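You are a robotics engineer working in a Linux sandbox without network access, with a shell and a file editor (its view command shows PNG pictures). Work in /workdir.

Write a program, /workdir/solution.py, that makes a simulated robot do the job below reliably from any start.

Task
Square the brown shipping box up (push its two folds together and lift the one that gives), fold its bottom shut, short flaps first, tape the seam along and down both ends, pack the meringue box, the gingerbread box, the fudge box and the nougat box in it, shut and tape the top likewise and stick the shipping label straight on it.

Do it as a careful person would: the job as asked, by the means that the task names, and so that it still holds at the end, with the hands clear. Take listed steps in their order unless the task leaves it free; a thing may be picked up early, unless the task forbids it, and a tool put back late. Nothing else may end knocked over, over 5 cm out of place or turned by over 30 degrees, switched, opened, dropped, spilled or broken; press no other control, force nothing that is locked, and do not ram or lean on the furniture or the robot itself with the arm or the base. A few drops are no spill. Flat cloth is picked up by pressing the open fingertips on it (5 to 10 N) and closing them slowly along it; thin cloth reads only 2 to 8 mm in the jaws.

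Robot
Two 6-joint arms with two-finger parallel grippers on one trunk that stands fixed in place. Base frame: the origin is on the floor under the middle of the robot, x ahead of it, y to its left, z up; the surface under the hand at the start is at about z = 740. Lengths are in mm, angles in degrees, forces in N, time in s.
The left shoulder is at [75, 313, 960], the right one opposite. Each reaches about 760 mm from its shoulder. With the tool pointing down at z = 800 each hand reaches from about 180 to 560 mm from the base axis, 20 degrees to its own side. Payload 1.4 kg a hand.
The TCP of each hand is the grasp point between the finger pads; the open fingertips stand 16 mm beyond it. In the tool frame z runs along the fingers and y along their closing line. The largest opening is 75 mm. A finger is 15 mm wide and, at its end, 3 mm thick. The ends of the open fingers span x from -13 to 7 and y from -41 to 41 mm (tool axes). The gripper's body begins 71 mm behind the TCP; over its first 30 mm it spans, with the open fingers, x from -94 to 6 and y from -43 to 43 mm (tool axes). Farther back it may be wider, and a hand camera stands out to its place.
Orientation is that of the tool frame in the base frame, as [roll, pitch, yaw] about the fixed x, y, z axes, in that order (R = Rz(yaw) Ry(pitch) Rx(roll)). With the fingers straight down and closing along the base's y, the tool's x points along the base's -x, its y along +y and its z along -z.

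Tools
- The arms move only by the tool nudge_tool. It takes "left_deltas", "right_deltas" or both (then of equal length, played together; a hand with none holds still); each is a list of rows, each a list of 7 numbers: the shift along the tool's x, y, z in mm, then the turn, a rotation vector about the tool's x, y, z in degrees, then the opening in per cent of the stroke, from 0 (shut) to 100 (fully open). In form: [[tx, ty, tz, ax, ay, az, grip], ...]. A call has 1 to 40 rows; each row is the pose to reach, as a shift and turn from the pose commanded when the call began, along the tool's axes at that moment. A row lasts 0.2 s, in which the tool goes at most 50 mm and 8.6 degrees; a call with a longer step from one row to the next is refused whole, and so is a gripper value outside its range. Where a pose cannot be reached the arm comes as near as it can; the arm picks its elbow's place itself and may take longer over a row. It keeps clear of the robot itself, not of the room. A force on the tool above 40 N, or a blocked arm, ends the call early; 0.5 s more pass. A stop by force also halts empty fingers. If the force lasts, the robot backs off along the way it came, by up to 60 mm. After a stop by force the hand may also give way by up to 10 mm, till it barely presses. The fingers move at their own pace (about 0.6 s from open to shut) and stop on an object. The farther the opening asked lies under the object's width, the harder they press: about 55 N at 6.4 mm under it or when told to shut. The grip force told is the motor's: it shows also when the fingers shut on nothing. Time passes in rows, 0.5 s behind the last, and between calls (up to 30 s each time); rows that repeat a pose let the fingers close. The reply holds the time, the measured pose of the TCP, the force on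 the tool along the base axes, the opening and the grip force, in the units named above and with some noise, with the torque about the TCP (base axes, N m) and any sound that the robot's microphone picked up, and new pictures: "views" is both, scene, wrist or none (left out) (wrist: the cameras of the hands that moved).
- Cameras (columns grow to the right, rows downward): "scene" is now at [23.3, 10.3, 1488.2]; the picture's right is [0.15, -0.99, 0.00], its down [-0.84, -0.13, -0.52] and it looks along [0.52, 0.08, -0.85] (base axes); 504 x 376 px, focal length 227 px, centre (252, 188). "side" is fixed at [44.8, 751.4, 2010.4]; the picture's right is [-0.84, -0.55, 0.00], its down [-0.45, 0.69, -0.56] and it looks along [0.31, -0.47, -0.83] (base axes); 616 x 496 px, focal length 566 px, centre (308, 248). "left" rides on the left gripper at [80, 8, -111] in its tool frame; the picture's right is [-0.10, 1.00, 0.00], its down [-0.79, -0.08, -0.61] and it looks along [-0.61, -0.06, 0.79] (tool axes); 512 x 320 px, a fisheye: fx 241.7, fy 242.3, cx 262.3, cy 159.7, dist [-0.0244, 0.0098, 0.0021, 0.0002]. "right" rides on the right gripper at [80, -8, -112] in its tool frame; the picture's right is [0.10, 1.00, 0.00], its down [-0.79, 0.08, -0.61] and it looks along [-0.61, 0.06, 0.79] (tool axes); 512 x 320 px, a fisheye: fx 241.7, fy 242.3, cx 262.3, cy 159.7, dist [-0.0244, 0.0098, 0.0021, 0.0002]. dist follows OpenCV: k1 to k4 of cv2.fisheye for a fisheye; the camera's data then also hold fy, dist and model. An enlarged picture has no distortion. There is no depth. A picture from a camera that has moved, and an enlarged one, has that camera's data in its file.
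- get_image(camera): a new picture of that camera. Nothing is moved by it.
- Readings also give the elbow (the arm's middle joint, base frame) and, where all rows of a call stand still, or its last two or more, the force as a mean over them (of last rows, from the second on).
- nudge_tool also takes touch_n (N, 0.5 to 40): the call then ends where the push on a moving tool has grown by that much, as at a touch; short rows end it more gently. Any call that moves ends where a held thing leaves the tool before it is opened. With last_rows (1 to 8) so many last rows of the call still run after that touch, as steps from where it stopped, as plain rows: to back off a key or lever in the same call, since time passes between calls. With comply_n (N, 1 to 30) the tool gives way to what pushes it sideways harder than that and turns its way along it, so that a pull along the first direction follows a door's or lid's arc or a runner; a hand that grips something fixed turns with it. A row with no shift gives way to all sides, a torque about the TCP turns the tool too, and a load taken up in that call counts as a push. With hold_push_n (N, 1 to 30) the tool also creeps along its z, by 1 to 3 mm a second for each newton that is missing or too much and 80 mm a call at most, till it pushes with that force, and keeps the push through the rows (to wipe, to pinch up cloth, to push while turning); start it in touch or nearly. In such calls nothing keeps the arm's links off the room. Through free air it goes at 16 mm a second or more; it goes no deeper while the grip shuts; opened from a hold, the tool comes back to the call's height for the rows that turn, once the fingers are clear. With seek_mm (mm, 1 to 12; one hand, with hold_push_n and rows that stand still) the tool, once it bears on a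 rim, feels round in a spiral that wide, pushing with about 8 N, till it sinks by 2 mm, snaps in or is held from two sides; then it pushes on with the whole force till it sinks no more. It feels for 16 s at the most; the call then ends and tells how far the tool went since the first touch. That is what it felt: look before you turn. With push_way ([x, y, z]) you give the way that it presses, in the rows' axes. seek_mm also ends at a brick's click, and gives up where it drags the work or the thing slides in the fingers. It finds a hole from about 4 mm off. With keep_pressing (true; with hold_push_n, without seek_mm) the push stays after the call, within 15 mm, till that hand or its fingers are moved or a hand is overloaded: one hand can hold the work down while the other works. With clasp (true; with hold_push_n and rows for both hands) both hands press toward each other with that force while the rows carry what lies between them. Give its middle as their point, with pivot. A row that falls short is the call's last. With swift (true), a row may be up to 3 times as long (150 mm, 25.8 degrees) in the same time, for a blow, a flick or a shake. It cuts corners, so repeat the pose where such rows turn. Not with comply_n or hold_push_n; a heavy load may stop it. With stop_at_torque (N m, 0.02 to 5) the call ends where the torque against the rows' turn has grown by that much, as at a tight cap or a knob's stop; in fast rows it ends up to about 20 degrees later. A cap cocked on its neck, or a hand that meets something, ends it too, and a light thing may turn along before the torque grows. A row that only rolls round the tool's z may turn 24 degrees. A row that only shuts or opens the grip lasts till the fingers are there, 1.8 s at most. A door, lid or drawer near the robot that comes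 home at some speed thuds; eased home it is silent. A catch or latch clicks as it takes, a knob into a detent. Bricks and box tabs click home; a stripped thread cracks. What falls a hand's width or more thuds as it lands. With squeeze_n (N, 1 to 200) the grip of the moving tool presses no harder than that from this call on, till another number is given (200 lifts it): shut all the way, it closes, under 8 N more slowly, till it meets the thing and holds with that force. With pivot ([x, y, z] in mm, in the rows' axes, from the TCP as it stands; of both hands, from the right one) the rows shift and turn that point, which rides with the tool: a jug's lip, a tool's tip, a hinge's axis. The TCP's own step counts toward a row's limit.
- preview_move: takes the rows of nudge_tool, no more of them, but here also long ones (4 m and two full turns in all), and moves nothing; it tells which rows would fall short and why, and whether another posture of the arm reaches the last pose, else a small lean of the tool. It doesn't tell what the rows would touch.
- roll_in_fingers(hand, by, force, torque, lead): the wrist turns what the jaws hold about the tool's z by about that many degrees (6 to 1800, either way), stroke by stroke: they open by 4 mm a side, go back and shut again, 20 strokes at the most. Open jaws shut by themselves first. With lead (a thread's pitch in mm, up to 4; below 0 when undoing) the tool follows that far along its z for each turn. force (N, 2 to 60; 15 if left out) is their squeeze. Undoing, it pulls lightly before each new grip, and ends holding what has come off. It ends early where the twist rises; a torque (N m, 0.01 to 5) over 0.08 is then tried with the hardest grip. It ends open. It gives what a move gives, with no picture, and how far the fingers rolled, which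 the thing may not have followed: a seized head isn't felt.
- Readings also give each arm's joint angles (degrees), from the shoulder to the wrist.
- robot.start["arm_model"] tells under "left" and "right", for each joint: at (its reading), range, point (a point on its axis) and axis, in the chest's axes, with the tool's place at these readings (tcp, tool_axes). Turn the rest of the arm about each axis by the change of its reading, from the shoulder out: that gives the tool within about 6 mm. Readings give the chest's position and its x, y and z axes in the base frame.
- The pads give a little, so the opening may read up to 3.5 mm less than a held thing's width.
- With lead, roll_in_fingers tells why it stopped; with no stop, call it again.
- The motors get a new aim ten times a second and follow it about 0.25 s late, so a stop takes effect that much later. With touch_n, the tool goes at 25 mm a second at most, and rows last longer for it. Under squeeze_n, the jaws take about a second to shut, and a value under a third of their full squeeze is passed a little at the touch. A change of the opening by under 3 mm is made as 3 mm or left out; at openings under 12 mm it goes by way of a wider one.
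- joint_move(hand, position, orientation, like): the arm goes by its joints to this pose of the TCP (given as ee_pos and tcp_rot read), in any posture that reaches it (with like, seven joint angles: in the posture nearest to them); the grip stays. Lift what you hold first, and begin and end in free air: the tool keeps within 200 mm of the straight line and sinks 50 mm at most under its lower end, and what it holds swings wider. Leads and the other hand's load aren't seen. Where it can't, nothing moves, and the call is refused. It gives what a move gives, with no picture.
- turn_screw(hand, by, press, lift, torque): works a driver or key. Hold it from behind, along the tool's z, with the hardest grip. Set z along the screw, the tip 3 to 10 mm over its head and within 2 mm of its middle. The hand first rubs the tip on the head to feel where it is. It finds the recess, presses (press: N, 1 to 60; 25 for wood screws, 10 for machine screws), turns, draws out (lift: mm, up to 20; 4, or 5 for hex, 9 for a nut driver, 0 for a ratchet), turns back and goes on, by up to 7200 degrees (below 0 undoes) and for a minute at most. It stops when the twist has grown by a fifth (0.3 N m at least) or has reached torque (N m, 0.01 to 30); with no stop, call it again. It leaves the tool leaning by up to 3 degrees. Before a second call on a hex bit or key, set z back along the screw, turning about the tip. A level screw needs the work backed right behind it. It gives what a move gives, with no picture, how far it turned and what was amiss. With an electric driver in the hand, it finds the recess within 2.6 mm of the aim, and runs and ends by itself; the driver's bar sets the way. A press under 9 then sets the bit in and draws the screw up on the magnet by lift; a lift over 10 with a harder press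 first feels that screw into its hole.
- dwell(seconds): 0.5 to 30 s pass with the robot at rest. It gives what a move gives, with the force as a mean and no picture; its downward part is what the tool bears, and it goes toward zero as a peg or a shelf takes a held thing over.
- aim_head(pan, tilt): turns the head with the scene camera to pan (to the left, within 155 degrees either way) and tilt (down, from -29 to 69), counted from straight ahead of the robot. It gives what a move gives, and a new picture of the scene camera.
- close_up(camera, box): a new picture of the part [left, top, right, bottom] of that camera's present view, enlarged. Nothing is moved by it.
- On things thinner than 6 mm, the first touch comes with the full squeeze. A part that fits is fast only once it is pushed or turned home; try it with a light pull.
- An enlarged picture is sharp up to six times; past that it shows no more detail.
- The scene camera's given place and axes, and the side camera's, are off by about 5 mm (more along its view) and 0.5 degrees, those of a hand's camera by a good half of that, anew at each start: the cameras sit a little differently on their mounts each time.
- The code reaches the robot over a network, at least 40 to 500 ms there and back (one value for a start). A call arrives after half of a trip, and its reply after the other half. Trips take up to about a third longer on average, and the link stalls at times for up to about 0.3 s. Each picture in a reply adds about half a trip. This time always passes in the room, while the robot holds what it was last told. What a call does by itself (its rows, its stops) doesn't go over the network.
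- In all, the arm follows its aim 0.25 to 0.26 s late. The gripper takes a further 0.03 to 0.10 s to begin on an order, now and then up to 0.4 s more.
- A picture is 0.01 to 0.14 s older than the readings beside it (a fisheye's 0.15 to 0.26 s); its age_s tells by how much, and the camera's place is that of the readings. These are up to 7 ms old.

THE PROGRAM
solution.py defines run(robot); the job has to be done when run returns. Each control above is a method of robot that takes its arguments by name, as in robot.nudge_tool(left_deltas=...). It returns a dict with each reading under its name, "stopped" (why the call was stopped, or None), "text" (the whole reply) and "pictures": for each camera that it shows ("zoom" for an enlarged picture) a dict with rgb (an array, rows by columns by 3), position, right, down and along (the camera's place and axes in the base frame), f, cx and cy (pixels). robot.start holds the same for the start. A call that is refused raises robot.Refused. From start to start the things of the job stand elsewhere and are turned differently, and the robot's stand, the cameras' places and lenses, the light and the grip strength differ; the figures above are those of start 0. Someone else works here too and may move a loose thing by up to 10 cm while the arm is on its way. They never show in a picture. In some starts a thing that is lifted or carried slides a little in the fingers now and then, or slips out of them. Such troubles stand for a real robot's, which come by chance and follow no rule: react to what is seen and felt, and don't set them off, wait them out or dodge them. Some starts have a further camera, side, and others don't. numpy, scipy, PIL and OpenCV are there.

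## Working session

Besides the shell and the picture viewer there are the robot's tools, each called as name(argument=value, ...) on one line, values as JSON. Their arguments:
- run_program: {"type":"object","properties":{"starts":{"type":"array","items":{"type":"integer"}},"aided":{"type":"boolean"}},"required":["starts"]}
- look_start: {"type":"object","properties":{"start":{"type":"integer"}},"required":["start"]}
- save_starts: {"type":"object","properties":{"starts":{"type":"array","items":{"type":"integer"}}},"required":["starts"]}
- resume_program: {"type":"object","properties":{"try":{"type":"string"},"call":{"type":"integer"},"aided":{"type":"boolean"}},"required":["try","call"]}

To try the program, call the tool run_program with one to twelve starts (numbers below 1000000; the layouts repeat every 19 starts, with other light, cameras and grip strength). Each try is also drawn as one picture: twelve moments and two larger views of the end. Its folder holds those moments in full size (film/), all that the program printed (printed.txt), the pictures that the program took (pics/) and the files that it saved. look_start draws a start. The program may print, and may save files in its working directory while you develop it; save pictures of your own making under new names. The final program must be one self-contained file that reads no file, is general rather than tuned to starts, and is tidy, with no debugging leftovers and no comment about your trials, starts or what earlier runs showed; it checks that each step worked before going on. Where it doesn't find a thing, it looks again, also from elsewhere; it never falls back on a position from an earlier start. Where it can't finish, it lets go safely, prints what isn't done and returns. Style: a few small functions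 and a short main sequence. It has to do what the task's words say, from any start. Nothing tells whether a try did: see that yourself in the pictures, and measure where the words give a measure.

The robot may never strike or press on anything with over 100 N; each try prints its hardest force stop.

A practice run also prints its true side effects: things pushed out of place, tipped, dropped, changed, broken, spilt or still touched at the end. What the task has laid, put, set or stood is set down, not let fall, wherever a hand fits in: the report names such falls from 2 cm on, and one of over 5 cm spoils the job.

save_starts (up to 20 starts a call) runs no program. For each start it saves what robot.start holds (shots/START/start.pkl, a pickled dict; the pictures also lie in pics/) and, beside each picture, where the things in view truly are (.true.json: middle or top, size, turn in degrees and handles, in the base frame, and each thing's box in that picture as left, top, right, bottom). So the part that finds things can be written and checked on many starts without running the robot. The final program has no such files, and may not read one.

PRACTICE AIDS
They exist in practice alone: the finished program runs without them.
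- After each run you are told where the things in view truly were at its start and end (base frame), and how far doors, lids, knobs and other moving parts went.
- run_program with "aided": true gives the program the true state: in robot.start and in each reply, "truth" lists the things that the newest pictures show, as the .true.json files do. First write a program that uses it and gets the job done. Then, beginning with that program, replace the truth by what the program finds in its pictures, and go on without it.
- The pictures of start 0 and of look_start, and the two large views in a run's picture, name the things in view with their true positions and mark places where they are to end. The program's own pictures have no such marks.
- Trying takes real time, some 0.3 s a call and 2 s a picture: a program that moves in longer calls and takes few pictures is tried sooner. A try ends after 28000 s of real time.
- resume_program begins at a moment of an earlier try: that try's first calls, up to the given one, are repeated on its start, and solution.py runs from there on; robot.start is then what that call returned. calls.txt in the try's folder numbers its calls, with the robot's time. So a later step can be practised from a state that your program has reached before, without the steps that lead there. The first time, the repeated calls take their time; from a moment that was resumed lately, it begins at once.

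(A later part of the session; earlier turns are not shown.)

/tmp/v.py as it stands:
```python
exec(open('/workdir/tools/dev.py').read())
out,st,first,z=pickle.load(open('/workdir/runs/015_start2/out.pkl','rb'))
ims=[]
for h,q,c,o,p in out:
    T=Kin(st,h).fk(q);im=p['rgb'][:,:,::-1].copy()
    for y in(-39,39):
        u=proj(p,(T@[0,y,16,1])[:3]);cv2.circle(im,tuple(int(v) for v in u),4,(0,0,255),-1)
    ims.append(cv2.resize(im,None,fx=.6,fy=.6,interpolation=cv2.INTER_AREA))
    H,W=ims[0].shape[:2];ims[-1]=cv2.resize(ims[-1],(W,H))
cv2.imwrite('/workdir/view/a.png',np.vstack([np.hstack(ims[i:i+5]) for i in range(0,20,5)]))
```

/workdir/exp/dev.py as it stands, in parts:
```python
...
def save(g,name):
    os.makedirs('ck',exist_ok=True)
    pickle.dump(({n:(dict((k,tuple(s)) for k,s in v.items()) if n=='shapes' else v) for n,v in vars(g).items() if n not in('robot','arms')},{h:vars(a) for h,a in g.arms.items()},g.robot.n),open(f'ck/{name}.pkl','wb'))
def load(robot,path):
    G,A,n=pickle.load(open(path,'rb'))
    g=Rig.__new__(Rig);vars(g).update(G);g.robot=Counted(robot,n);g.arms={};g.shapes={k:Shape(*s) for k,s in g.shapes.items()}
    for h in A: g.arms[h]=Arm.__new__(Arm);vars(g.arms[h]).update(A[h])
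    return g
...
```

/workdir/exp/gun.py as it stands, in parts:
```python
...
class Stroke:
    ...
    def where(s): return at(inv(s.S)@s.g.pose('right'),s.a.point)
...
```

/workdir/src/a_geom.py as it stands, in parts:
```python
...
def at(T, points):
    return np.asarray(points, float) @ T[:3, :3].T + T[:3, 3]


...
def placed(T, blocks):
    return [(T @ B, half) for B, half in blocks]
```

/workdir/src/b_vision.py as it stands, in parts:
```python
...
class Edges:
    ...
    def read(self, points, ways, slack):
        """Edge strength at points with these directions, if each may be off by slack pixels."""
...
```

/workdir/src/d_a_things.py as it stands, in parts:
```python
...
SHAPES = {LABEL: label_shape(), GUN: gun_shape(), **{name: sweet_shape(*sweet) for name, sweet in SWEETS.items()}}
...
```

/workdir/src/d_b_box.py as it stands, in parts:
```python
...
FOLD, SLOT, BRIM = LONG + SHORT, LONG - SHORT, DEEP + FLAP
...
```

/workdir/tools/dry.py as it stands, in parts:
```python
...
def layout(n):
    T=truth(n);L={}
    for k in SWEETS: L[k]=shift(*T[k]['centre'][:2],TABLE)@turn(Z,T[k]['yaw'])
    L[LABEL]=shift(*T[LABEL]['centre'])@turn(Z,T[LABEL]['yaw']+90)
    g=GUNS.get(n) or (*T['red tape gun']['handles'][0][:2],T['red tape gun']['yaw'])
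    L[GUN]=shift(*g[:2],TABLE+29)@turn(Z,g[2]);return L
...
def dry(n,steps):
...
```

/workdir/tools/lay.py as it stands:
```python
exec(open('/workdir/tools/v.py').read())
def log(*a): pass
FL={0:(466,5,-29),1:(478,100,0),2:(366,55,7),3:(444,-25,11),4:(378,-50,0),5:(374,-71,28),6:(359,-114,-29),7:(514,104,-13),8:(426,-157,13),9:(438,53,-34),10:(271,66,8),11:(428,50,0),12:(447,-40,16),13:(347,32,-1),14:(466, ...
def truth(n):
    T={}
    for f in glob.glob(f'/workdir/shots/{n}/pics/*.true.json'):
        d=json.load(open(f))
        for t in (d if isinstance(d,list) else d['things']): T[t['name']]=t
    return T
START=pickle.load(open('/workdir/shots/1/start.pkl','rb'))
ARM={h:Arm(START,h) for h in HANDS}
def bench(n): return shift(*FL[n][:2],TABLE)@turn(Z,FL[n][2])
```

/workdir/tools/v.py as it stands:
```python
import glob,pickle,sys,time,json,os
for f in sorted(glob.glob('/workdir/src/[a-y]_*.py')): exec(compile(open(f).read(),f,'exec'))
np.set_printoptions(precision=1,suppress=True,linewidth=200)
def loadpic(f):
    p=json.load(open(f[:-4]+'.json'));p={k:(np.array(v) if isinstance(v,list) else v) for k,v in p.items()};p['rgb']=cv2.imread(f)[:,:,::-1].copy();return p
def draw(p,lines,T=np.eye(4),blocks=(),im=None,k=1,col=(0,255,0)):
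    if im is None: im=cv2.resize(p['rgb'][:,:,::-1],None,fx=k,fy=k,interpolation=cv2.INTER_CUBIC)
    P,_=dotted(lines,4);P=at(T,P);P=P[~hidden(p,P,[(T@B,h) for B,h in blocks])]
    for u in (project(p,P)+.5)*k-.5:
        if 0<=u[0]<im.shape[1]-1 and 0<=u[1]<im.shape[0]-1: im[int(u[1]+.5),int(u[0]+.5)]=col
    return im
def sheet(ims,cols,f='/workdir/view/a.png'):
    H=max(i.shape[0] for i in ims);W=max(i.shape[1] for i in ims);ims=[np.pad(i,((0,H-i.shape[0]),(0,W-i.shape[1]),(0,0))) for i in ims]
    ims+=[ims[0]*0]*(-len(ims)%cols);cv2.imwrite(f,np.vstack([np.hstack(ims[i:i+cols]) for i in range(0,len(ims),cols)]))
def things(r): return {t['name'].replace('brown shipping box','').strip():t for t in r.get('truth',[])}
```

View /workdir/view/a.png

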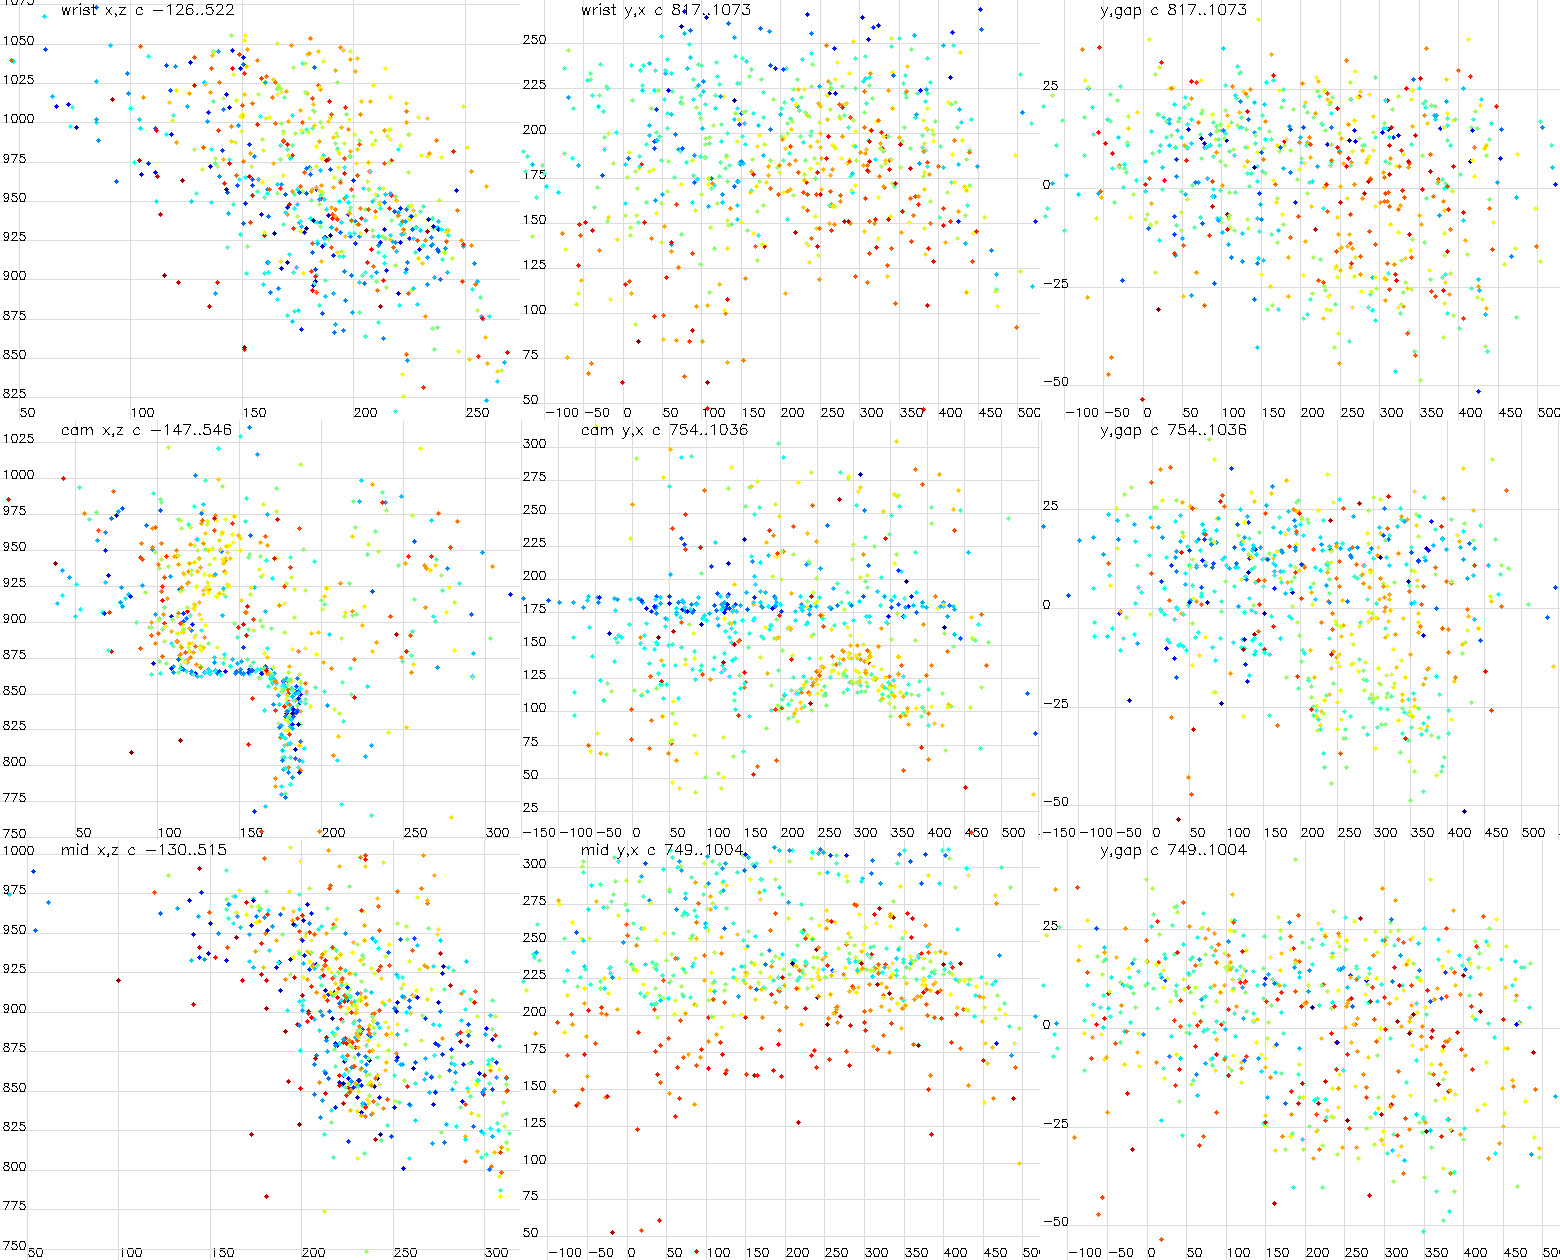

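```bash
cd /workdir && cat > /tmp/tr4.py <<'EOF'
import numpy as np,pickle,sys
from scipy.optimize import least_squares
np.set_printoptions(precision=0,suppress=True,linewidth=200)
R=pickle.load(open('/tmp/trR.pkl','rb'))
P=np.array([r[0] for r in R]);kind=np.array([r[1] for r in R]);G=np.array([r[2] for r in R]);piv=np.array([r[3] for r in R]);W=np.array([r[5] for r in R])
def sd(p,lo,hi):
    d=np.abs(p-(np.array(lo)+hi)/2)-(np.array(hi)-lo)/2
    return np.linalg.norm(np.maximum(d,0),axis=-1)+np.minimum(d.max(-1),0)
def gaps(v,full=False):
    a,c,b,sw,sx,sz,mx,mw,rp=v[:9];B=v[9:].reshape(-1,4)
    B=np.vstack([B,B*(1,-1,1,1)])
    p=np.einsum('nij,kj->nki',P[:,:3,:3],B[:,:3])+P[:,None,:3,3];r=np.r_[B[:,3],rp]
    p=np.concatenate([p,piv[:,3:4]],1)
    p=p.copy();p[...,1]=np.abs(p[...,1])
    g=np.stack([sd(p,(-100,-b,0),(a,b,c)),sd(p,(-100,300-sw,0),(sx,300+sw,sz)),sd(p,(-100,-mw,0),(mx,mw,1600))],-1)-r[:,None]
    return g if full else g.min((1,2))
def res(v):
    g=gaps(v);return np.r_[np.where(kind==0,g,np.where(kind>0,np.minimum(g,0),np.maximum(g,0))),(v[0]-140)]
best=None
for seed in range(int(sys.argv[2])):
    rnd=np.random.default_rng(seed)
    B=np.array([(0,0,-186,55),(85,0,-130,36),(-70,40,-100,34),(-10,45,-100,34),(-20,35,-20,20),(-45,0,-186,50),(-60,40,-60,20)],float)[:int(sys.argv[1])]
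    v=np.r_[140,825,440,30,95,950,30,35,50,(B+rnd.normal(0,10*(seed>0),B.shape)).ravel()]
    f=least_squares(res,v,loss='soft_l1',f_scale=3,max_nfev=60,diff_step=None,x_scale=10.)
    if best is None or f.cost<best.cost: best=f
    print(seed,round(f.cost),flush=True)
v=best.x;print(v[:9]);print(v[9:].reshape(-1,4));g=gaps(v)
print(np.percentile(g[kind==0],[0,2,5,25,50,75,95,98,100]),'hit',np.percentile(g[kind<0],[50,90,100]),'free',np.percentile(g[kind>0],[0,10,50]))
F=gaps(v,True)[kind==0];i=F.reshape(len(F),-1).argmin(1);print(np.bincount(i,minlength=F[0].size).reshape(F[0].shape).T)
print('by grip',[np.percentile(g[(kind==0)&(G==k)],[5,50,95]) for k in (0,1)])
np.save('/tmp/trv%s.npy'%sys.argv[1],v)
EOF
python3 /tmp/tr4.py 4 3; python3 /tmp/tr4.py 7 3
```

```text
0 6829
1 6826
2 7057
[141. 849. 418.  29.  89. 999. -18. -24.  70.]
[[ -44.   -0. -176.   49.]
 [  96.    9. -141.   24.]
 [ -76.   50.  -80.   37.]
 [ -18.   27.  -52.   60.]]
[-25. -13. -11.  -4.   0.   4.  11.  14.  21.] hit [-14.   2.  17.] free [-15.  -2.  14.]
[[  5 105  25 137   6 110  31 121   2]
 [  1  50   0   1   4  50   1   1   1]
 [  0   0   1   0   0   0   0   0   1]]
by grip [array([-11.,   0.,  11.]), array([-11.,   0.,  11.])]
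0 4539
1 4623
2 4581
[ 153.  855.  426.   30.  104. 1002.  -25.   13.   53.]
[[ -29.   11. -208.   21.]
 [  91.    4. -139.   17.]
 [ -77.   43.  -78.   30.]
 [  -7.   46.  -68.   28.]
 [  -6.   32.  -19.   25.]
 [ -46.   -0. -171.   35.]
 [ -51.   38.  -56.   21.]]
[-25. -12.  -7.  -2.  -0.   2.  10.  14.  23.] hit [-12.  -0.  19.] free [-7.  1. 13.]
[[  0 106  22  86  55   4   3   1 110  33  65  50   5   3   2]
 [  1  51   0   2   0   0   0   0  47   2   1   0   2   0   0]
 [  0   0   1   0   0   0   0   0   0   0   0   0   0   0   1]]
by grip [array([-7., -0., 10.]), array([-7., -0., 10.])]
```

```bash
cd /workdir && cat tools/dry.py; cat src/d_a_things.py src/d_b_box.py
```

```text
exec(open('/workdir/tools/lay.py').read())
import collections,inspect,os
GUNS={6:(389,-410,18),7:(387,-248,20),8:(486,-410,-6),9:(413,-232,-4),12:(420,-330,0),17:(505,-290,0)}
for n in range(114,124):
    s,r,z,w,q=pickle.load(open(f'/workdir/runs/085_start{n}/out.pkl','rb'))
    if n%19 in GUNS:
        G=locate(Edges(z[2]),SHAPES[GUN].lines,spot(z[2],SHAPES[GUN])[0][0],(8,8,0,0,0,8),SHAPES[GUN].solids)[0];GUNS[n%19]=(*G[:2,3],heading(G[:3,0]))
EASEL=670
def layout(n):
    T=truth(n);L={}
    for k in SWEETS: L[k]=shift(*T[k]['centre'][:2],TABLE)@turn(Z,T[k]['yaw'])
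    L[LABEL]=shift(*T[LABEL]['centre'])@turn(Z,T[LABEL]['yaw']+90)
    g=GUNS.get(n) or (*T['red tape gun']['handles'][0][:2],T['red tape gun']['yaw'])
    L[GUN]=shift(*g[:2],TABLE+29)@turn(Z,g[2]);return L
def dev(*a): pass
def unreach(*a): pass
def check(*a): pass
def confirm(rig,name,*a): return rig.places[name]
def find(rig,name): return rig.places[name]
def find_lying(rig,skews):
    if skews==SKEWS: return rig.places[BOX],(90 if rig.erected else 3)
    if skews[0]==55: rig.erected=True
    return rig.places[BOX],skews[0]
def search(rig,shapes): return 96,rig.places[BOX],None
def find_box(rig,lower,*ups):
    upper=ups[0] if len(ups)!=2 else ups[1] if ups[1] in(HALF,CREASED) else ups[0]
    S=rig.places[BOX]@shift(z=TABLE+(LID if lower==SHUT else BRIM)-rig.places[BOX][2,3])
    return rig.remember(BOX,S,None,[box_room(upper)]),upper
def see_gun(rig,side): return rig.pose(side)@inv(rig.arms[side].grasp)
def tape_gaps(*a): return 0
def label_shows(rig,g,s): return g,0.7
class Dry(Rig):
    def __init__(s,n):
        s.robot=type('R',(),{'start':START});Rig.__init__(s,s.robot);s.erected=False;s.worst={};s.step='';s.notes=[]
        for a in s.arms.values(): a.read=a.goal=a.told=PARKED.copy()
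        for k,T in layout(n).items(): s.remember(k,T,SHAPES[k])
        s.remember(BOX,bench(n),lying(3))
    def rest(s,*a): pass
    def settle(s,*a): pass
    def bear(s,p,f): s.move(p);return dict.fromkeys(p,np.eye(4))
    def touch(s,p): s.move(p);return dict.fromkeys(p,1)
    def grip(s,o,squeeze=0):
        for h,v in o.items(): s.arms[h].grip=v/.75
    def bad(s,k,v,lim):
        if v<lim:
            f=[f for f in inspect.stack(0) if 'src/' in f.filename and 'c_robot' not in f.filename][0]
            key=(s.step,k)
            if v<s.worst.get(key,(99,))[0]: s.worst[key]=(v,f'{f.function}:{f.lineno}')
    def play(s,commands,**o):
        for i in range(len(next(iter(commands.values())))):
            for h in commands: s.arms[h].read=QS[h].pop(0)
            B={h:a.balls(a.read) for h,a in s.arms.items()}
            for h in commands:
                a=s.arms[h];b=B[h]
                for k,bl in s.rooms.items():
                    if k not in(BOX,a.thing,s.target) or 0: s.bad(h[0]+'-'+k[:3],clearance(b,bl),6)
                s.bad(h[0]+'-easel',clearance(b,[block(shift(EASEL,0,TABLE)@turn(Y,30),(0,-450,0),(300,450,300))]),0)
                s.bad(h[0]+'-trunk',clearance(b[13:],TRUNK),5)
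                s.bad(h[0]+'-limit',np.minimum(a.read-a.limits[0],a.limits[1]-a.read).min(),2)
                s.bad(h[0]+'-table',(b[:,2]-b[:,3])[:len(b)-len(a.held)].min()-TABLE,-16)
            l,r=(B[h][:len(B[h])-len(s.arms[h].held)] for h in HANDS)
            s.bad('arms',(np.linalg.norm(l[:,None,:3]-r[:,:3],axis=2)-l[:,3:]-r[:,3]).min(),10)
        for h in commands: s.arms[h].told=commands[h][-1]
QS={h:[] for h in HANDS};RIG=[None]
_cmd,_solve=Arm.command,Arm.solve
def command(a,q):
    QS['left' if a is RIG[0].arms['left'] else 'right'].append(q);return _cmd(a,q)
Arm.command=command
def unreach(side,miss,*q):
    RIG[0].bad(side[0]+'-reach',-(q[1] if miss=='travel' else miss),-1)
def log(*a):
    if not isinstance(a[0],str): return
    if a[0]=='room': RIG[0].notes.append(str(a[1:]))
    if a[0]=='easiest' and a[-1]>float(os.environ.get('E',12)): RIG[0].notes.append('%s %s %.0f'%(RIG[0].step,*a[2:]))
def dry(n,steps):
    g=RIG[0]=Dry(n)
    for i,(name,step,*a) in enumerate(STEPS):
        if i<3 or i>max(steps): continue
        g.step='%d%s'%(i,step.__name__[:6]);g.target={pack:a and a[0],stick_label:LABEL,tape:GUN,put_gun:GUN}.get(step)
        if i in steps: step(g,*a)
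        else:
            if step==square_up: g.remember(BOX,g.places[BOX]@shift(y=-146),lying(90))
            elif step==pack: g.rooms.pop(a[0])
            elif step!=put_gun: g.remember(BOX,station(g,*(TAPING if step in(fold_long,tape,turn_over) else FOLDING),BRIM if i<9 else LID),None,[box_room()])
    return g
if __name__=='__main__' and len(sys.argv)>1:
    for n in eval(sys.argv[1]):
        g=dry(n,eval(sys.argv[2]) if len(sys.argv)>2 else range(30))
        print(n,'; '.join(f'{s} {k} {v:.0f} {w}' for (s,k),(v,w) in g.worst.items()),g.notes or '',flush=True)

# ---------------------------------------------------------------- finding things

# A shape has edges, blocks that fill it, patches of colour, and the height of its frame when it lies about.
Shape = namedtuple("Shape", "lines solids patches level")
# Tints as they differ from the table's.
RED, GREEN, YELLOW, BLUE = (0.55, 0.05, -0.55), (-0.26, -0.1, -0.6), (0.17, -0.42, -0.35), (-0.26, 0.32, -0.55)
WHITE, DARK = (-0.13, 0.18, 0.35), (-0.14, 0.19, -0.95)

GRID = np.stack(np.meshgrid(np.arange(130, 850, 2.0), np.arange(-800, 800, 2.0), TABLE), -1)[:, :, 0]

BOX, GUN, LABEL = "shipping box", "tape gun", "shipping label"
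SWEETS = {"meringue box": ((100, 50, 42), RED), "gingerbread box": ((105, 48, 34), GREEN),
          "fudge box": ((75, 45, 30), YELLOW), "nougat box": ((80, 40, 28), BLUE)}
# The gun's frame lies in the middle of its handle: x toward the roller, z up as it lies on the table.
ROLL, ROLLER = np.array([121.0, 24, 0]), np.array([229.0, -34, 0])


def oblong(x, y, z=0):
    return outline(np.array([(x, y, z), (-x, y, z), (-x, -y, z), (x, -y, z)], float))


def ring(middle, radius, count=24):
    return outline(np.array([middle + radius * level(360 * i / count) for i in range(count)]))


def sweet_shape(size, colour):
    """A coloured box with a white label; its frame lies under its middle."""
    x, y, z = np.multiply(size, (0.5, 0.5, 1))
    solid = [block(np.eye(4), (-x, -y, 0), (x, y, z))]
    return Shape(block_edges(solid), solid, [(colour, oblong(x - 2, y - 2, z)), (WHITE, oblong(x - 12, y - 11, z))], 0)


def gun_shape():
    handle = [block(np.eye(4), (-64, -11, -16), (64, 11, 16))]
    drums = [block(frame(middle) @ turn(Z, angle), (-0.9 * radius, -0.37 * radius, -24), (0.9 * radius, 0.37 * radius, 24))
             for middle, radius in ((ROLL, 54), (ROLLER, 12)) for angle in (0, 45, 90, 135)]
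    plate, top = [block(np.eye(4), (150, -36, -29), (225, 0, 20))], ROLL + 24 * Z
    lines = block_edges(handle) + ring(top, 54) + ring(top, 38) + ring(ROLL - 24 * Z, 54) + ring(ROLLER + 25 * Z, 12, 8)
    patches = [(RED, oblong(55, 4, 16)), (RED, ring(top, 28)), (YELLOW, ring(top, 46))]
    return Shape(lines, handle + drums + plate, patches, 29)


def label_shape():
    """The label on its feeder; its frame has x toward its top, away from the end that overhangs."""
    rim = [(np.array([-20, y, 0]), np.array([70, y, 0])) for y in (-48, 48)] + [(np.array([66, -40, 0]), np.array([66, 40, 0]))]
    return Shape(oblong(57, 38), [block(np.eye(4), (-34, -59, -75), (86, 59, -0.5))],
                 [(WHITE, oblong(51, 33)), (DARK, rim)], 75)


SHAPES = {LABEL: label_shape(), GUN: gun_shape(), **{name: sweet_shape(*sweet) for name, sweet in SWEETS.items()}}


def table_tint(picture):
    return np.nanmedian(tints(picture, GRID[100:-100:5, 60:260:5]), (0, 1))


def spot(picture, shape):
    """The three level poses at which a shape's patches best match a picture's colours, with how well (0 to 1)."""
    usual, layers = table_tint(picture), []
    for colour, lines in shape.patches:
        points = dotted(lines, 4)[0]
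        off = (tints(picture, GRID + (shape.level + points[0, 2]) * Z) - usual - colour) / (0.15, 0.15, 0.45)
        layers.append((np.pad(np.nan_to_num(np.exp(-(off ** 2).sum(2) / 2)), 110).astype(np.float32), points))
    rows, columns = GRID.shape[:2]
    scores = np.ones((48, rows, columns), np.float32)
    for i, score in enumerate(scores):
        for likeness, points in layers:
            cells = np.rint(at(turn(Z, 7.5 * i), points[::2]) / 2).astype(int) + 110
            score *= sum(likeness[v:v + rows, u:u + columns] for u, v, _ in cells) / len(cells)
    found = []
    for _ in range(3):
        i, v, u = np.unravel_index(scores.argmax(), scores.shape)
        found.append((frame(GRID[v, u] + shape.level * Z) @ turn(Z, 7.5 * i), scores[i, v, u] ** (1 / len(layers))))
        scores[:, max(v - 20, 0):v + 20, max(u - 20, 0):u + 20] = 0
    return found


def middle(T, shape):
    """The middle of a shape and a radius that takes it in."""
    ends = at(T, np.reshape(shape.lines, (-1, 3)))
    low, high = ends.min(0), ends.max(0)
    return (low + high) / 2, np.linalg.norm(high - low) / 2


def find(rig, name):
    """Look for a thing round its last place, then all over the table, then from the parked hands."""
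    shape = SHAPES[name]
    views = [((450, y, TABLE), 290, side) for y, side in ((380, None), (-400, None), (0, None), (440, "left"), (-440, "right"))]
    if name in rig.places:
        point, radius = middle(rig.places[name], shape)
        views.insert(0, (point, radius + 90, None))
    for point, radius, side in views:
        picture = rig.look(point, radius, side)
        edges, others = Edges(picture), rig.around(name) + ([] if side else rig.blocks())
        for guess, match in spot(picture, shape):
            T, fit = locate(edges, shape.lines, guess, (8, 8, 0, 0, 0, 8), shape.solids, others)
            if fit > 0.6 and match * fit > 0.27:
                log("found", name, T[:3, 3], round(heading(T[:3, 0]), 1), round(match, 2), round(fit, 2))
                return rig.remember(name, T, shape)
    raise Miss(f"the {name} is nowhere to be seen")


def confirm(rig, name, side=None):
    """With the hands on their way, check from the head or from a hand that a thing is still there; returns how it shows."""
    place, shape = rig.places[name], rig.shapes[name]
    point, radius = middle(place, shape)
    rig.rest()
    edges, others = Edges(rig.look(point, radius + 30, side)), [] if side else rig.blocks()
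    (N, near), (T, far) = (locate(edges, shape.lines, place, (mm, mm, 0, 0, 0, mm / 2), shape.solids, others) for mm in (5, 40))
    log("confirm", name, (inv(place) @ N)[:2, 3], round(near, 2), (inv(place) @ T)[:2, 3], round(far, 2))
    check(near > max(0.22 if name == BOX else 0.42, 0.8 * far), f"the {name} isn't where it was")
    return N

# ---------------------------------------------------------------- the box

# The box's frame: x along the seam, y across it, z out of the end that is worked on.
LONG, SHORT, DEEP, FLAP, CARD = 110.0, 80.0, 50.5, 80.5, 4.0
LID = DEEP + CARD / 2                                 # how far a shut end lies from the middle


def walls(skew=90):
    """The frames of front, right, back and left wall (y inward), with their half widths."""
    lean = SHORT * np.array([cos(skew), sin(skew), 0])
    return [(frame(-lean), LONG), (shift(LONG) @ turn(Z, skew), SHORT),
            (frame(lean) @ turn(Z, 180), LONG), (shift(-LONG) @ turn(Z, 180 + skew), SHORT)]


def flap_frame(wall, fold, end=1, skew=90):
    """The frame at a flap's crease: z toward its free edge, y out of its inner face."""
    W, _ = walls(skew)[wall]
    return W @ turn(Y, 90 - 90 * end) @ shift(0, -CARD / 2, DEEP - CARD * (wall % 2)) @ turn(X, -fold)


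def flap_block(wall, fold, end=1, skew=90):
    half = walls()[wall][1] - CARD
    return block(flap_frame(wall, fold, end, skew), (-half, -CARD / 2, 0), (half, CARD / 2, FLAP))


def box_blocks(near=(0,) * 4, far=(0,) * 4, skew=90):
    """The box's panels, with the flaps of its two ends folded by these angles."""
    panels = [block(W, (-half, -CARD, -DEEP + CARD * (i % 2)), (half, 0, DEEP - CARD * (i % 2)))
              for i, (W, half) in enumerate(walls(skew))]
    return panels + [flap_block(i, folds[i], end, skew) for end, folds in ((1, near), (-1, far)) for i in range(4)]


# A bench frame lies on the table under the lying box: x away from the robot, y toward the left fold.
# A seat is a level frame at the standing box's middle: y along the seam, x away from the robot.
FOLD, SLOT, BRIM = LONG + SHORT, LONG - SHORT, DEEP + FLAP
STANDING, FOLDING, TAPING = aim((0, 0, 0), Z, -Y), (405, 15), (442, 67)
# How the four flaps of an end may stand.
OPEN, TUCKED, HALF, CREASED, SHUT = (0,) * 4, (0, 81, 0, 81), (0, 86, 48, 86), (44, 88, 52, 88), (90,) * 4


def box_shape(T, level, upper=OPEN, lower=OPEN, skew=90):
    solids = placed(T, box_blocks(upper, lower, skew))
    return Shape(block_edges(solids), solids, None, level)


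def lying(skew):
    return box_shape(aim((0, SHORT * (1 - cos(skew)), CARD + SHORT * sin(skew)), -X, -Y), 0, skew=skew)


def standing(upper, lower, skew=90):
    return box_shape(STANDING, LID if lower == SHUT else BRIM, upper, lower, skew)


def silhouette(picture, blocks):
    """Where blocks show in a picture, at a quarter of its size."""
    mask = np.zeros(np.array(picture["rgb"].shape[:2]) // 4, np.float32)
    for T, half in blocks:
        corners = np.clip(project(picture, at(T, CORNERS * half)), -5000, 5000) - 1.5
        cv2.fillConvexPoly(mask, cv2.convexHull(corners.astype(np.int32)), 1, shift=2)
    return mask


def floor(picture):
    """A block that covers what shows in front of the table's edge."""
    like = (np.abs(tints(picture, GRID[100:-100:5, :110]) - table_tint(picture)) < (0.06, 0.06, 0.25)).all(2).mean(0)
    return block(np.eye(4), (100, -900, TABLE - 1), (GRID[0, np.argmax(like > 0.3), 0] + 6, 900, TABLE))


def card_map(rig, picture):
    """At a quarter of a picture's size: 1 where it shows card, -1 where it doesn't, 0 where that can't be told."""
    seen = 1 - silhouette(picture, rig.blocks() + [floor(rig.camera)])
    light = np.log(cv2.resize(picture["rgb"], seen.shape[::-1], interpolation=cv2.INTER_AREA) + np.float32(1))
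    table = table_tint(rig.camera)
    warmth, shade = light[..., 0] - light[..., 2] - table[0] + table[1], np.maximum(table[2] - light.mean(2) - 0.35, 0)
    return np.float32(np.clip((warmth + 0.22 * shade - 0.08) / 0.025, -1, 1) * (warmth < 0.3) * seen)


def cover_card(picture, card, shape, T):
    """Slide a shape over the table to where it covers most card and least else; returns that amount and its pose."""
    for reach in (45, 10):
        mask, middle = silhouette(picture, placed(T, shape.solids)), T[:3, 3]
        _, cover, _, step = cv2.minMaxLoc(cv2.matchTemplate(np.pad(card, reach), mask, cv2.TM_CCORR))
        pixels = (project(picture, middle + np.array([X, Y])) - project(picture, middle)).T
        T = shift(*np.linalg.solve(pixels, 4 * (np.array(step) - reach))) @ T
    return cover, T


def search(rig, shapes):
    """Look for the box near its last place, then all over the table.

    Returns the key of the shape that it has, its pose and the edges of the picture that shows it.
    """
    place = rig.places.get(BOX, shift(400, 0, TABLE))
    for radius, turns in ((215, 2), (420, 6), (215, 1)):
        picture = rig.look((*place[:2, 3], TABLE + 70), radius)
        edges, card, found = Edges(picture), card_map(rig, picture), []
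        for key, shape in shapes.items():
            guesses = (shift(z=TABLE + shape.level - place[2, 3]) @ place @ turn(Z, 8 * i) for i in range(-turns, turns + 1))
            T = max((cover_card(picture, card, shape, T) for T in guesses), key=lambda cover: cover[0])[1]
            T, fit = locate(edges, shape.lines, T, (12, 12, 0, 0, 0, 10), shape.solids, rig.blocks())
            covered = card * silhouette(picture, placed(T, shape.solids))
            found.append((covered.sum(), covered.sum() / (np.abs(covered).sum() + 1), fit, key, T))
        most = max(1, *(cover for cover, *_ in found))
        _, pure, fit, key, T = max(found, key=lambda f: f[0] / most + f[2])
        log("search", key, T[:3, 3], round(heading(T[:3, 0]), 1), round(fit, 2), round(pure, 2), " ".join("%s:%.2f" % (f[3], f[0] / most + f[2]) for f in sorted(found, key=lambda f: -f[0] / most - f[2])[:3]))
        if radius < 300 and fit > 0.28 and pure > 0.5 and np.linalg.norm((T - place)[:2, 3]) < 70:
            return key, T, edges
        place = T
    raise Miss("the box can't be made out")


def find_lying(rig, skews):
    """The bench frame of the lying box, and which of these angles its walls make."""
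    skew, bench, _ = search(rig, {skew: lying(skew) for skew in skews})
    return rig.remember(BOX, bench, lying(skew)), skew


def flap_angle(rig, edges, seat, wall, upper, lower):
    """How far one of the upper flaps is folded."""
    def seen(angle):
        solids = placed(seat @ STANDING, box_blocks(upper[:wall] + (angle,) + upper[wall + 1:], lower))
        lines, blocks = block_edges(solids[4 + wall:5 + wall]), solids + rig.blocks()
        return shown(edges, lines[4:], blocks) * (0.3 + shown(edges, lines[0:3:2], blocks))

    return max(range(-12, 94, 3), key=seen)


def find_box(rig, lower, *uppers):
    """The seat of the standing box whose upper flaps stand about as in one of these ways, and their true angles."""
    upper, guess, edges = search(rig, {upper: standing(upper, lower) for upper in uppers})
    loose = {OPEN: range(4), TUCKED: range(4), HALF: (0, 2), CREASED: (0, 2)}.get(upper, ())
    upper = tuple(flap_angle(rig, edges, guess, wall, upper, lower) if wall in loose else upper[wall] for wall in range(4))
    shapes = [standing(upper, lower, skew) for skew in (90, 86, 94, 98)]
    seat, fit, shape = max(((*locate(edges, shape.lines, guess, (6, 6, 0, 0, 0, 5), shape.solids, rig.blocks()), shape)
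                            for shape in shapes), key=lambda found: found[1])
    log("flaps", upper, seat[:3, 3], round(heading(seat[:3, 0]), 1), round(fit, 2))
    return rig.remember(BOX, seat, shape, [box_room(upper)]), upper


def box_room(upper=OPEN):
    top = DEEP + CARD + FLAP * cos(min(upper))
    return block(np.eye(4), (-SHORT - CARD, -LONG - CARD, -BRIM), (SHORT + CARD, LONG + CARD, top))


def station(rig, x, yaw, height):
    """The seat at this distance, turn and height that leaves the box room to turn among the other things."""
    def crowded(y):
        return max(25 - clearance(np.array([(422, y, TABLE + 20, 150)]), rig.around(BOX)), 0)

    return shift(x, easiest((-5, 5, -15, 15, -25, 25, -35, 35, -45), crowded), TABLE + height) @ turn(Z, yaw)
```

```bash
cd /workdir && cat tools/lay.py; cat > /tmp/top.py <<'EOF'
import sys;sys.argv=['x'];exec(open('tools/dry.py').read())
def top(n,extra=()):
    im=np.full((300,400,3),255,np.uint8);k=1/3
    def px(p): return (int(200-p[1]*k),int(300-(p[0]-50)*k*1.0))
    def poly(T,h,c): cv2.polylines(im,[np.array([px(at(T,(a*h[0],b*h[1],0))) for a,b in((1,1),(1,-1),(-1,-1),(-1,1))])],True,c)
    for x in (300,400,500,600): cv2.line(im,px((x,600)),px((x,-600)),(230,)*3)
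    cv2.line(im,px((100,0)),px((800,0)),(230,)*3)
    for key,T in layout(n).items():
        for B,h in placed(T,SHAPES[key].solids): poly(B,h,(0,0,0))
    poly(bench(n),(BRIM,FOLD),(0,100,200))
    for T,h,c in extra: poly(T,h,c)
    l=[v for k_,v in truth(n).items() if 'leaf' in k_ or 'sheet' in k_ or 'instr' in k_]
    if l: cv2.circle(im,px(l[0]['centre']),4,(255,0,0),-1)
    cv2.putText(im,str(n),(4,16),0,.6,(0,0,255));return im
if __name__=='__main__':
    print(truth(6).keys())
    sheet([top(n) for n in range(19)],4)
EOF
python3 /tmp/top.py
```

```text
exec(open('/workdir/tools/v.py').read())
def log(*a): pass
FL={0:(466,5,-29),1:(478,100,0),2:(366,55,7),3:(444,-25,11),4:(378,-50,0),5:(374,-71,28),6:(359,-114,-29),7:(514,104,-13),8:(426,-157,13),9:(438,53,-34),10:(271,66,8),11:(428,50,0),12:(447,-40,16),13:(347,32,-1),14:(466,-9,17),15:(428,50,0),16:(486,-31,-4),17:(469,-58,16),18:(378,50,0)}
def truth(n):
    T={}
    for f in glob.glob(f'/workdir/shots/{n}/pics/*.true.json'):
        d=json.load(open(f))
        for t in (d if isinstance(d,list) else d['things']): T[t['name']]=t
    return T
START=pickle.load(open('/workdir/shots/1/start.pkl','rb'))
ARM={h:Arm(START,h) for h in HANDS}
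def bench(n): return shift(*FL[n][:2],TABLE)@turn(Z,FL[n][2])
dict_keys(['brown shipping box', 'meringue box', 'brown shipping box inside', 'gingerbread box', 'fudge box', 'nougat box', 'shipping label', 'brown shipping box left bottom flap', 'brown shipping box front bottom flap', 'brown shipping box left wall', 'short toadstool stem', 'brown shipping box left top flap', 'label feeder', 'chocolate fir', 'brown shipping box front top flap', 'brown shipping box back bottom flap'])
```

View /workdir/view/a.png

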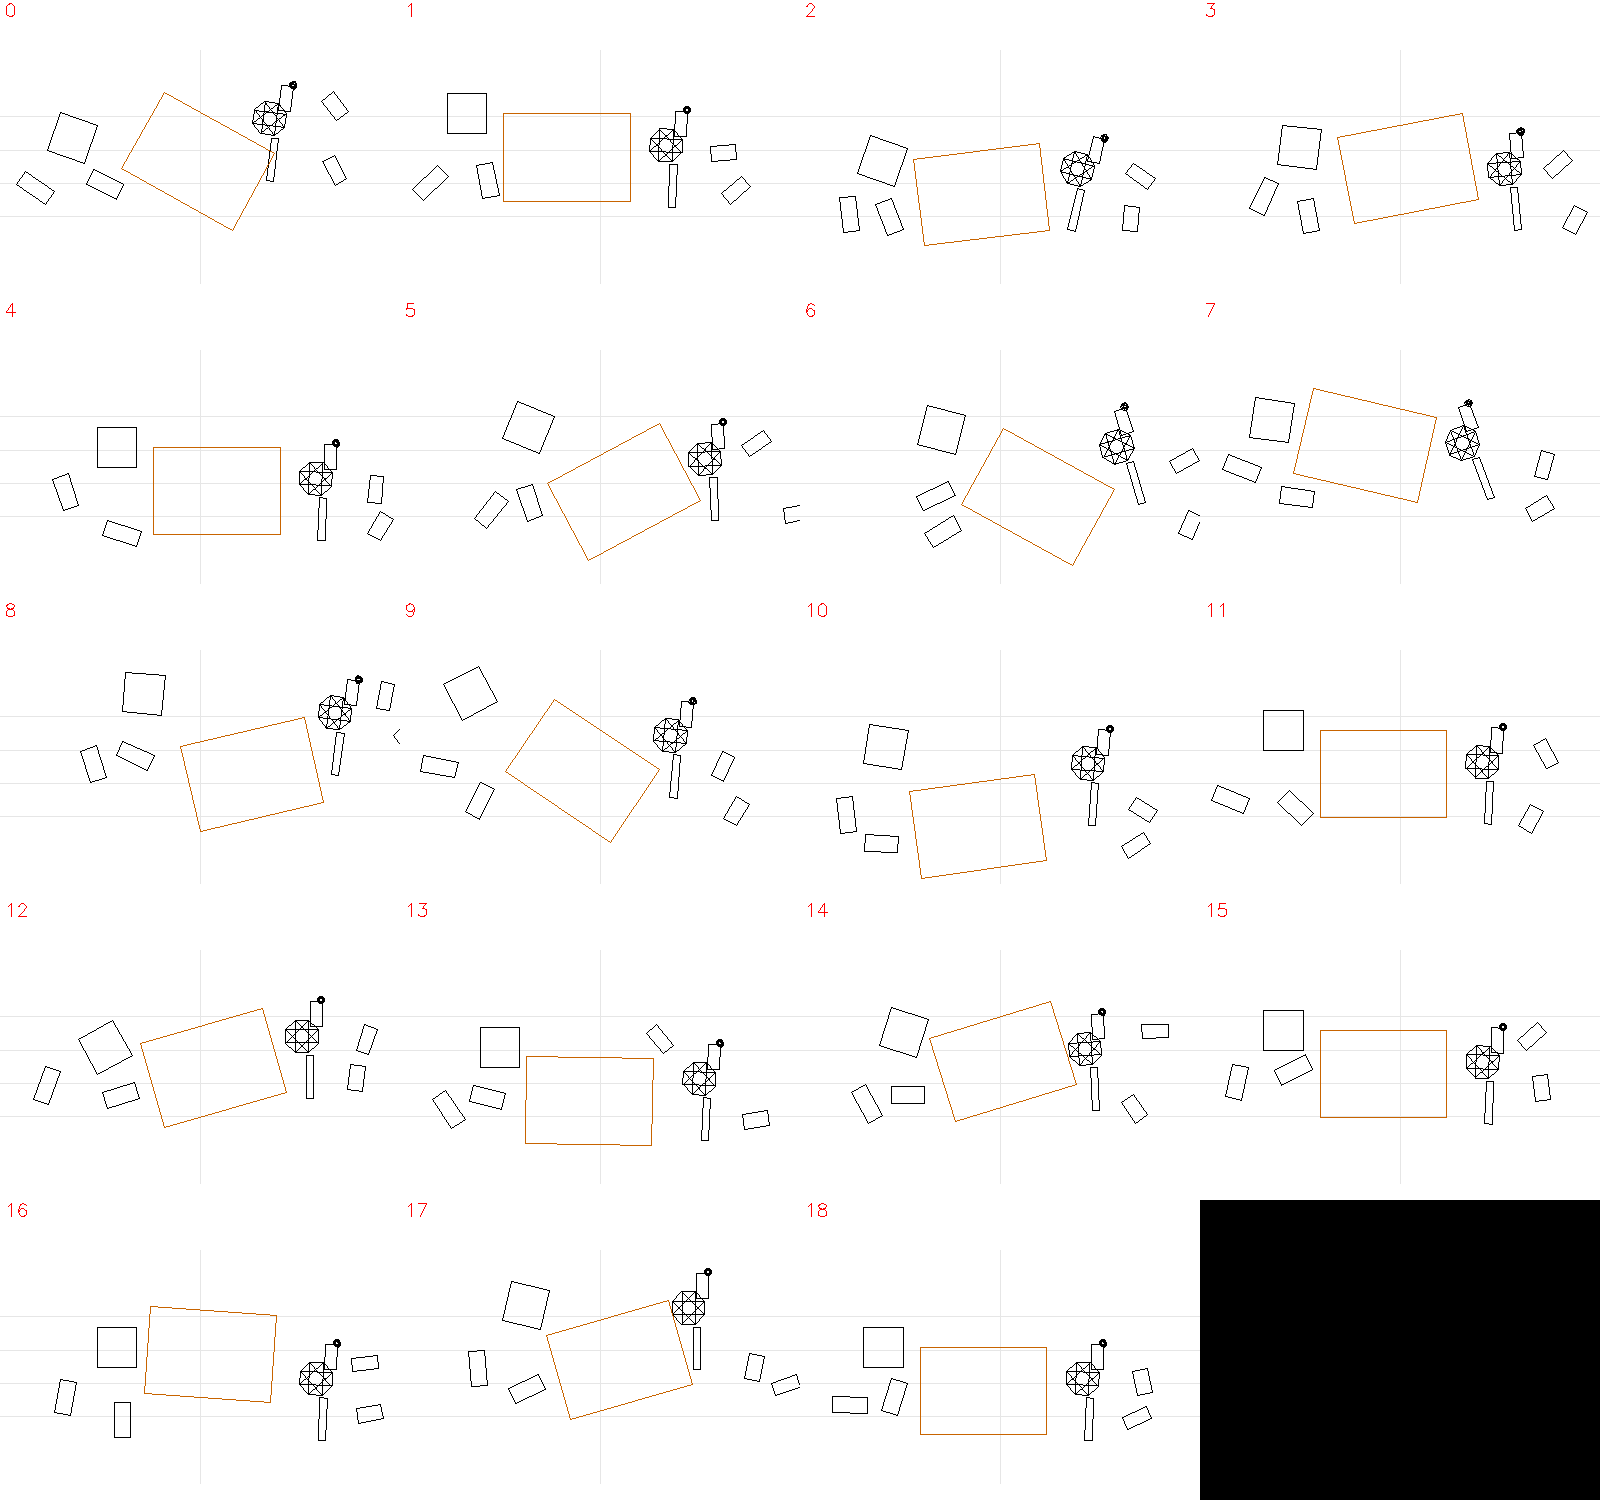

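```bash
cd /workdir && cat > /tmp/tr5.py <<'EOF'
import numpy as np,pickle,sys
from scipy.optimize import least_squares
np.set_printoptions(precision=0,suppress=True,linewidth=200)
R=pickle.load(open('/tmp/trR.pkl','rb'))
P=np.array([r[0] for r in R]);kind=np.array([r[1] for r in R]);W=np.array([r[5] for r in R])
def sd(p,lo,hi):
    d=np.abs(p-(np.array(lo)+hi)/2)-(np.array(hi)-lo)/2
    return np.linalg.norm(np.maximum(d,0),axis=-1)+np.minimum(d.max(-1),0)
def gaps(v,full=False):
    a,c,b,sw,sx,sz,z0=v[:7];B=v[7:].reshape(-1,4)
    B=np.vstack([B,B*(1,-1,1,1)])
    p=np.einsum('nij,kj->nki',P[:,:3,:3],B[:,:3])+P[:,None,:3,3];r=B[:,3]
    p=p.copy();p[...,1]=np.abs(p[...,1])
    g=np.stack([sd(p,(-100,-b,z0),(a,b,c)),sd(p,(-100,300-sw,0),(sx,300+sw,sz))],-1)-r[:,None]
    return g if full else g.min((1,2))
def res(v):
    g=gaps(v);return np.r_[np.where(kind==0,g,np.where(kind>0,np.minimum(g,0),np.maximum(g,0))),(v[0]-150)]
for n,z0 in ((5,700),(5,800),(6,800),(8,800)):
  best=None
  for seed in range(2):
    rnd=np.random.default_rng(seed)
    B=np.array([(-40,0,-180,45),(92,4,-140,20),(-77,43,-78,33),(-7,46,-68,31),(-6,32,-19,28),(-40,45,-100,30),(-50,40,-50,20),(-20,10,-210,25)],float)[:n]
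    v=np.r_[150,853,425,30,100,1000,z0,(B+rnd.normal(0,6*(seed>0),B.shape)).ravel()]
    f=least_squares(res,v,loss='soft_l1',f_scale=3,max_nfev=50,x_scale=10.)
    if best is None or f.cost<best.cost: best=f
  v=best.x;print(round(best.cost),v[:7],v[7:].reshape(-1,4).tolist().__len__());print(v[7:].reshape(-1,4));g=gaps(v)
  print(np.percentile(g[kind==0],[0,2,5,25,50,75,95,98,100]),'hit',np.percentile(g[kind<0],[50,90,100]),'free',np.percentile(g[kind>0],[0,10,50]),flush=True)
EOF
python3 /tmp/tr5.py
```

```text
4747 [ 152.  854.  425.   29.  102. 1001.  700.] 5
[[ -44.   -0. -176.   38.]
 [  91.    4. -139.   18.]
 [ -76.   40.  -77.   34.]
 [  -7.   45.  -68.   31.]
 [  -6.   32.  -19.   27.]]
[-25. -12.  -7.  -2.  -0.   2.  11.  15.  25.] hit [-12.  -0.  18.] free [-7.  1. 13.]
4459 [ 152.  853.  425.   29.  101. 1001.  797.] 5
[[ -44.   -0. -176.   39.]
 [  90.    4. -139.   20.]
 [ -77.   40.  -77.   35.]
 [  -7.   45.  -68.   31.]
 [  -6.   32.  -19.   27.]]
[-18. -10.  -7.  -2.  -0.   2.  10.  15.  25.] hit [-12.  -1.  19.] free [-7.  1. 13.]
4390 [ 151.  853.  425.   29.  101. 1001.  798.] 6
[[ -44.    0. -176.   39.]
 [  90.    3. -139.   21.]
 [ -82.   42.  -75.   32.]
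 [  -7.   45.  -67.   31.]
 [  -6.   32.  -19.   28.]
 [ -43.   41.  -86.   31.]]
[-18. -10.  -7.  -2.  -0.   2.  10.  15.  25.] hit [-12.  -1.  19.] free [-7.  1. 14.]
4303 [ 153.  854.  425.   29.  103. 1001.  796.] 8
[[ -46.    0. -167.   37.]
 [  89.    3. -139.   19.]
 [ -84.   45.  -75.   28.]
 [  -7.   46.  -68.   29.]
 [  -6.   32.  -19.   26.]
 [ -46.   42.  -80.   30.]
 [ -62.   34.  -48.   15.]
 [ -30.   16. -202.   17.]]
[-17. -10.  -7.  -2.  -0.   2.  10.  15.  25.] hit [-13.  -0.  19.] free [-7.  1. 13.]
```

```bash
cd /workdir && cat >> /tmp/tr5.py <<'EOF'
EOF
sed -i 's/for n,z0 in .*/for n,z0 in ((5,800),):/' /tmp/tr5.py; cat >> /tmp/tr5.py <<'EOF'
F=gaps(v,True);i=F.reshape(len(F),-1).argmin(1);ball,part=i//2%5,i%2;d=np.array([r[6] for r in R]);k=kind==0
for name,m in (('left',W>0),('right',W<0),('back',d<0),('down',d==0),*((f'ball{b} part{p} side{w}',(ball==b)&(part==p)&(W==w)) for b in range(5) for p in (0,1) for w in (1,-1))):
    if (m&k).sum()>3: print(name,(m&k).sum(),np.percentile(g[m&k],[5,25,50,75,95]))
EOF
python3 /tmp/tr5.py
```

```text
4459 [ 152.  853.  425.   29.  101. 1001.  797.] 5
[[ -44.   -0. -176.   39.]
 [  90.    4. -139.   20.]
 [ -77.   40.  -77.   35.]
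 [  -7.   45.  -68.   31.]
 [  -6.   32.  -19.   27.]]
[-18. -10.  -7.  -2.  -0.   2.  10.  15.  25.] hit [-12.  -1.  19.] free [-7.  1. 13.]
left 262 [-6. -2.  0.  3. 10.]
right 391 [-8. -3. -0.  2. 11.]
back 575 [-7. -2. -0.  3. 11.]
down 78 [-6. -3. -1.  1.  6.]
ball0 part0 side1 5 [-1.  0.  4.  8.  9.]
ball0 part0 side-1 6 [-4. -3. -1.  0.  2.]
ball1 part0 side1 85 [-6. -2.  1.  3. 10.]
ball1 part0 side-1 132 [-7. -3. -0.  2.  8.]
ball1 part1 side1 29 [-8. -4. -0.  9. 17.]
ball1 part1 side-1 70 [-14.  -7.  -1.  10.  15.]
ball2 part0 side1 29 [-6. -2. -1.  1.  4.]
ball2 part0 side-1 32 [-3. -1.  0.  2.  7.]
ball3 part0 side1 59 [-4. -1.  0.  1.  4.]
ball3 part0 side-1 90 [-4. -2. -0.  2.  4.]
ball4 part0 side1 54 [-5. -2. -1.  3.  7.]
ball4 part0 side-1 55 [-4. -1. -0.  1.  6.]
```

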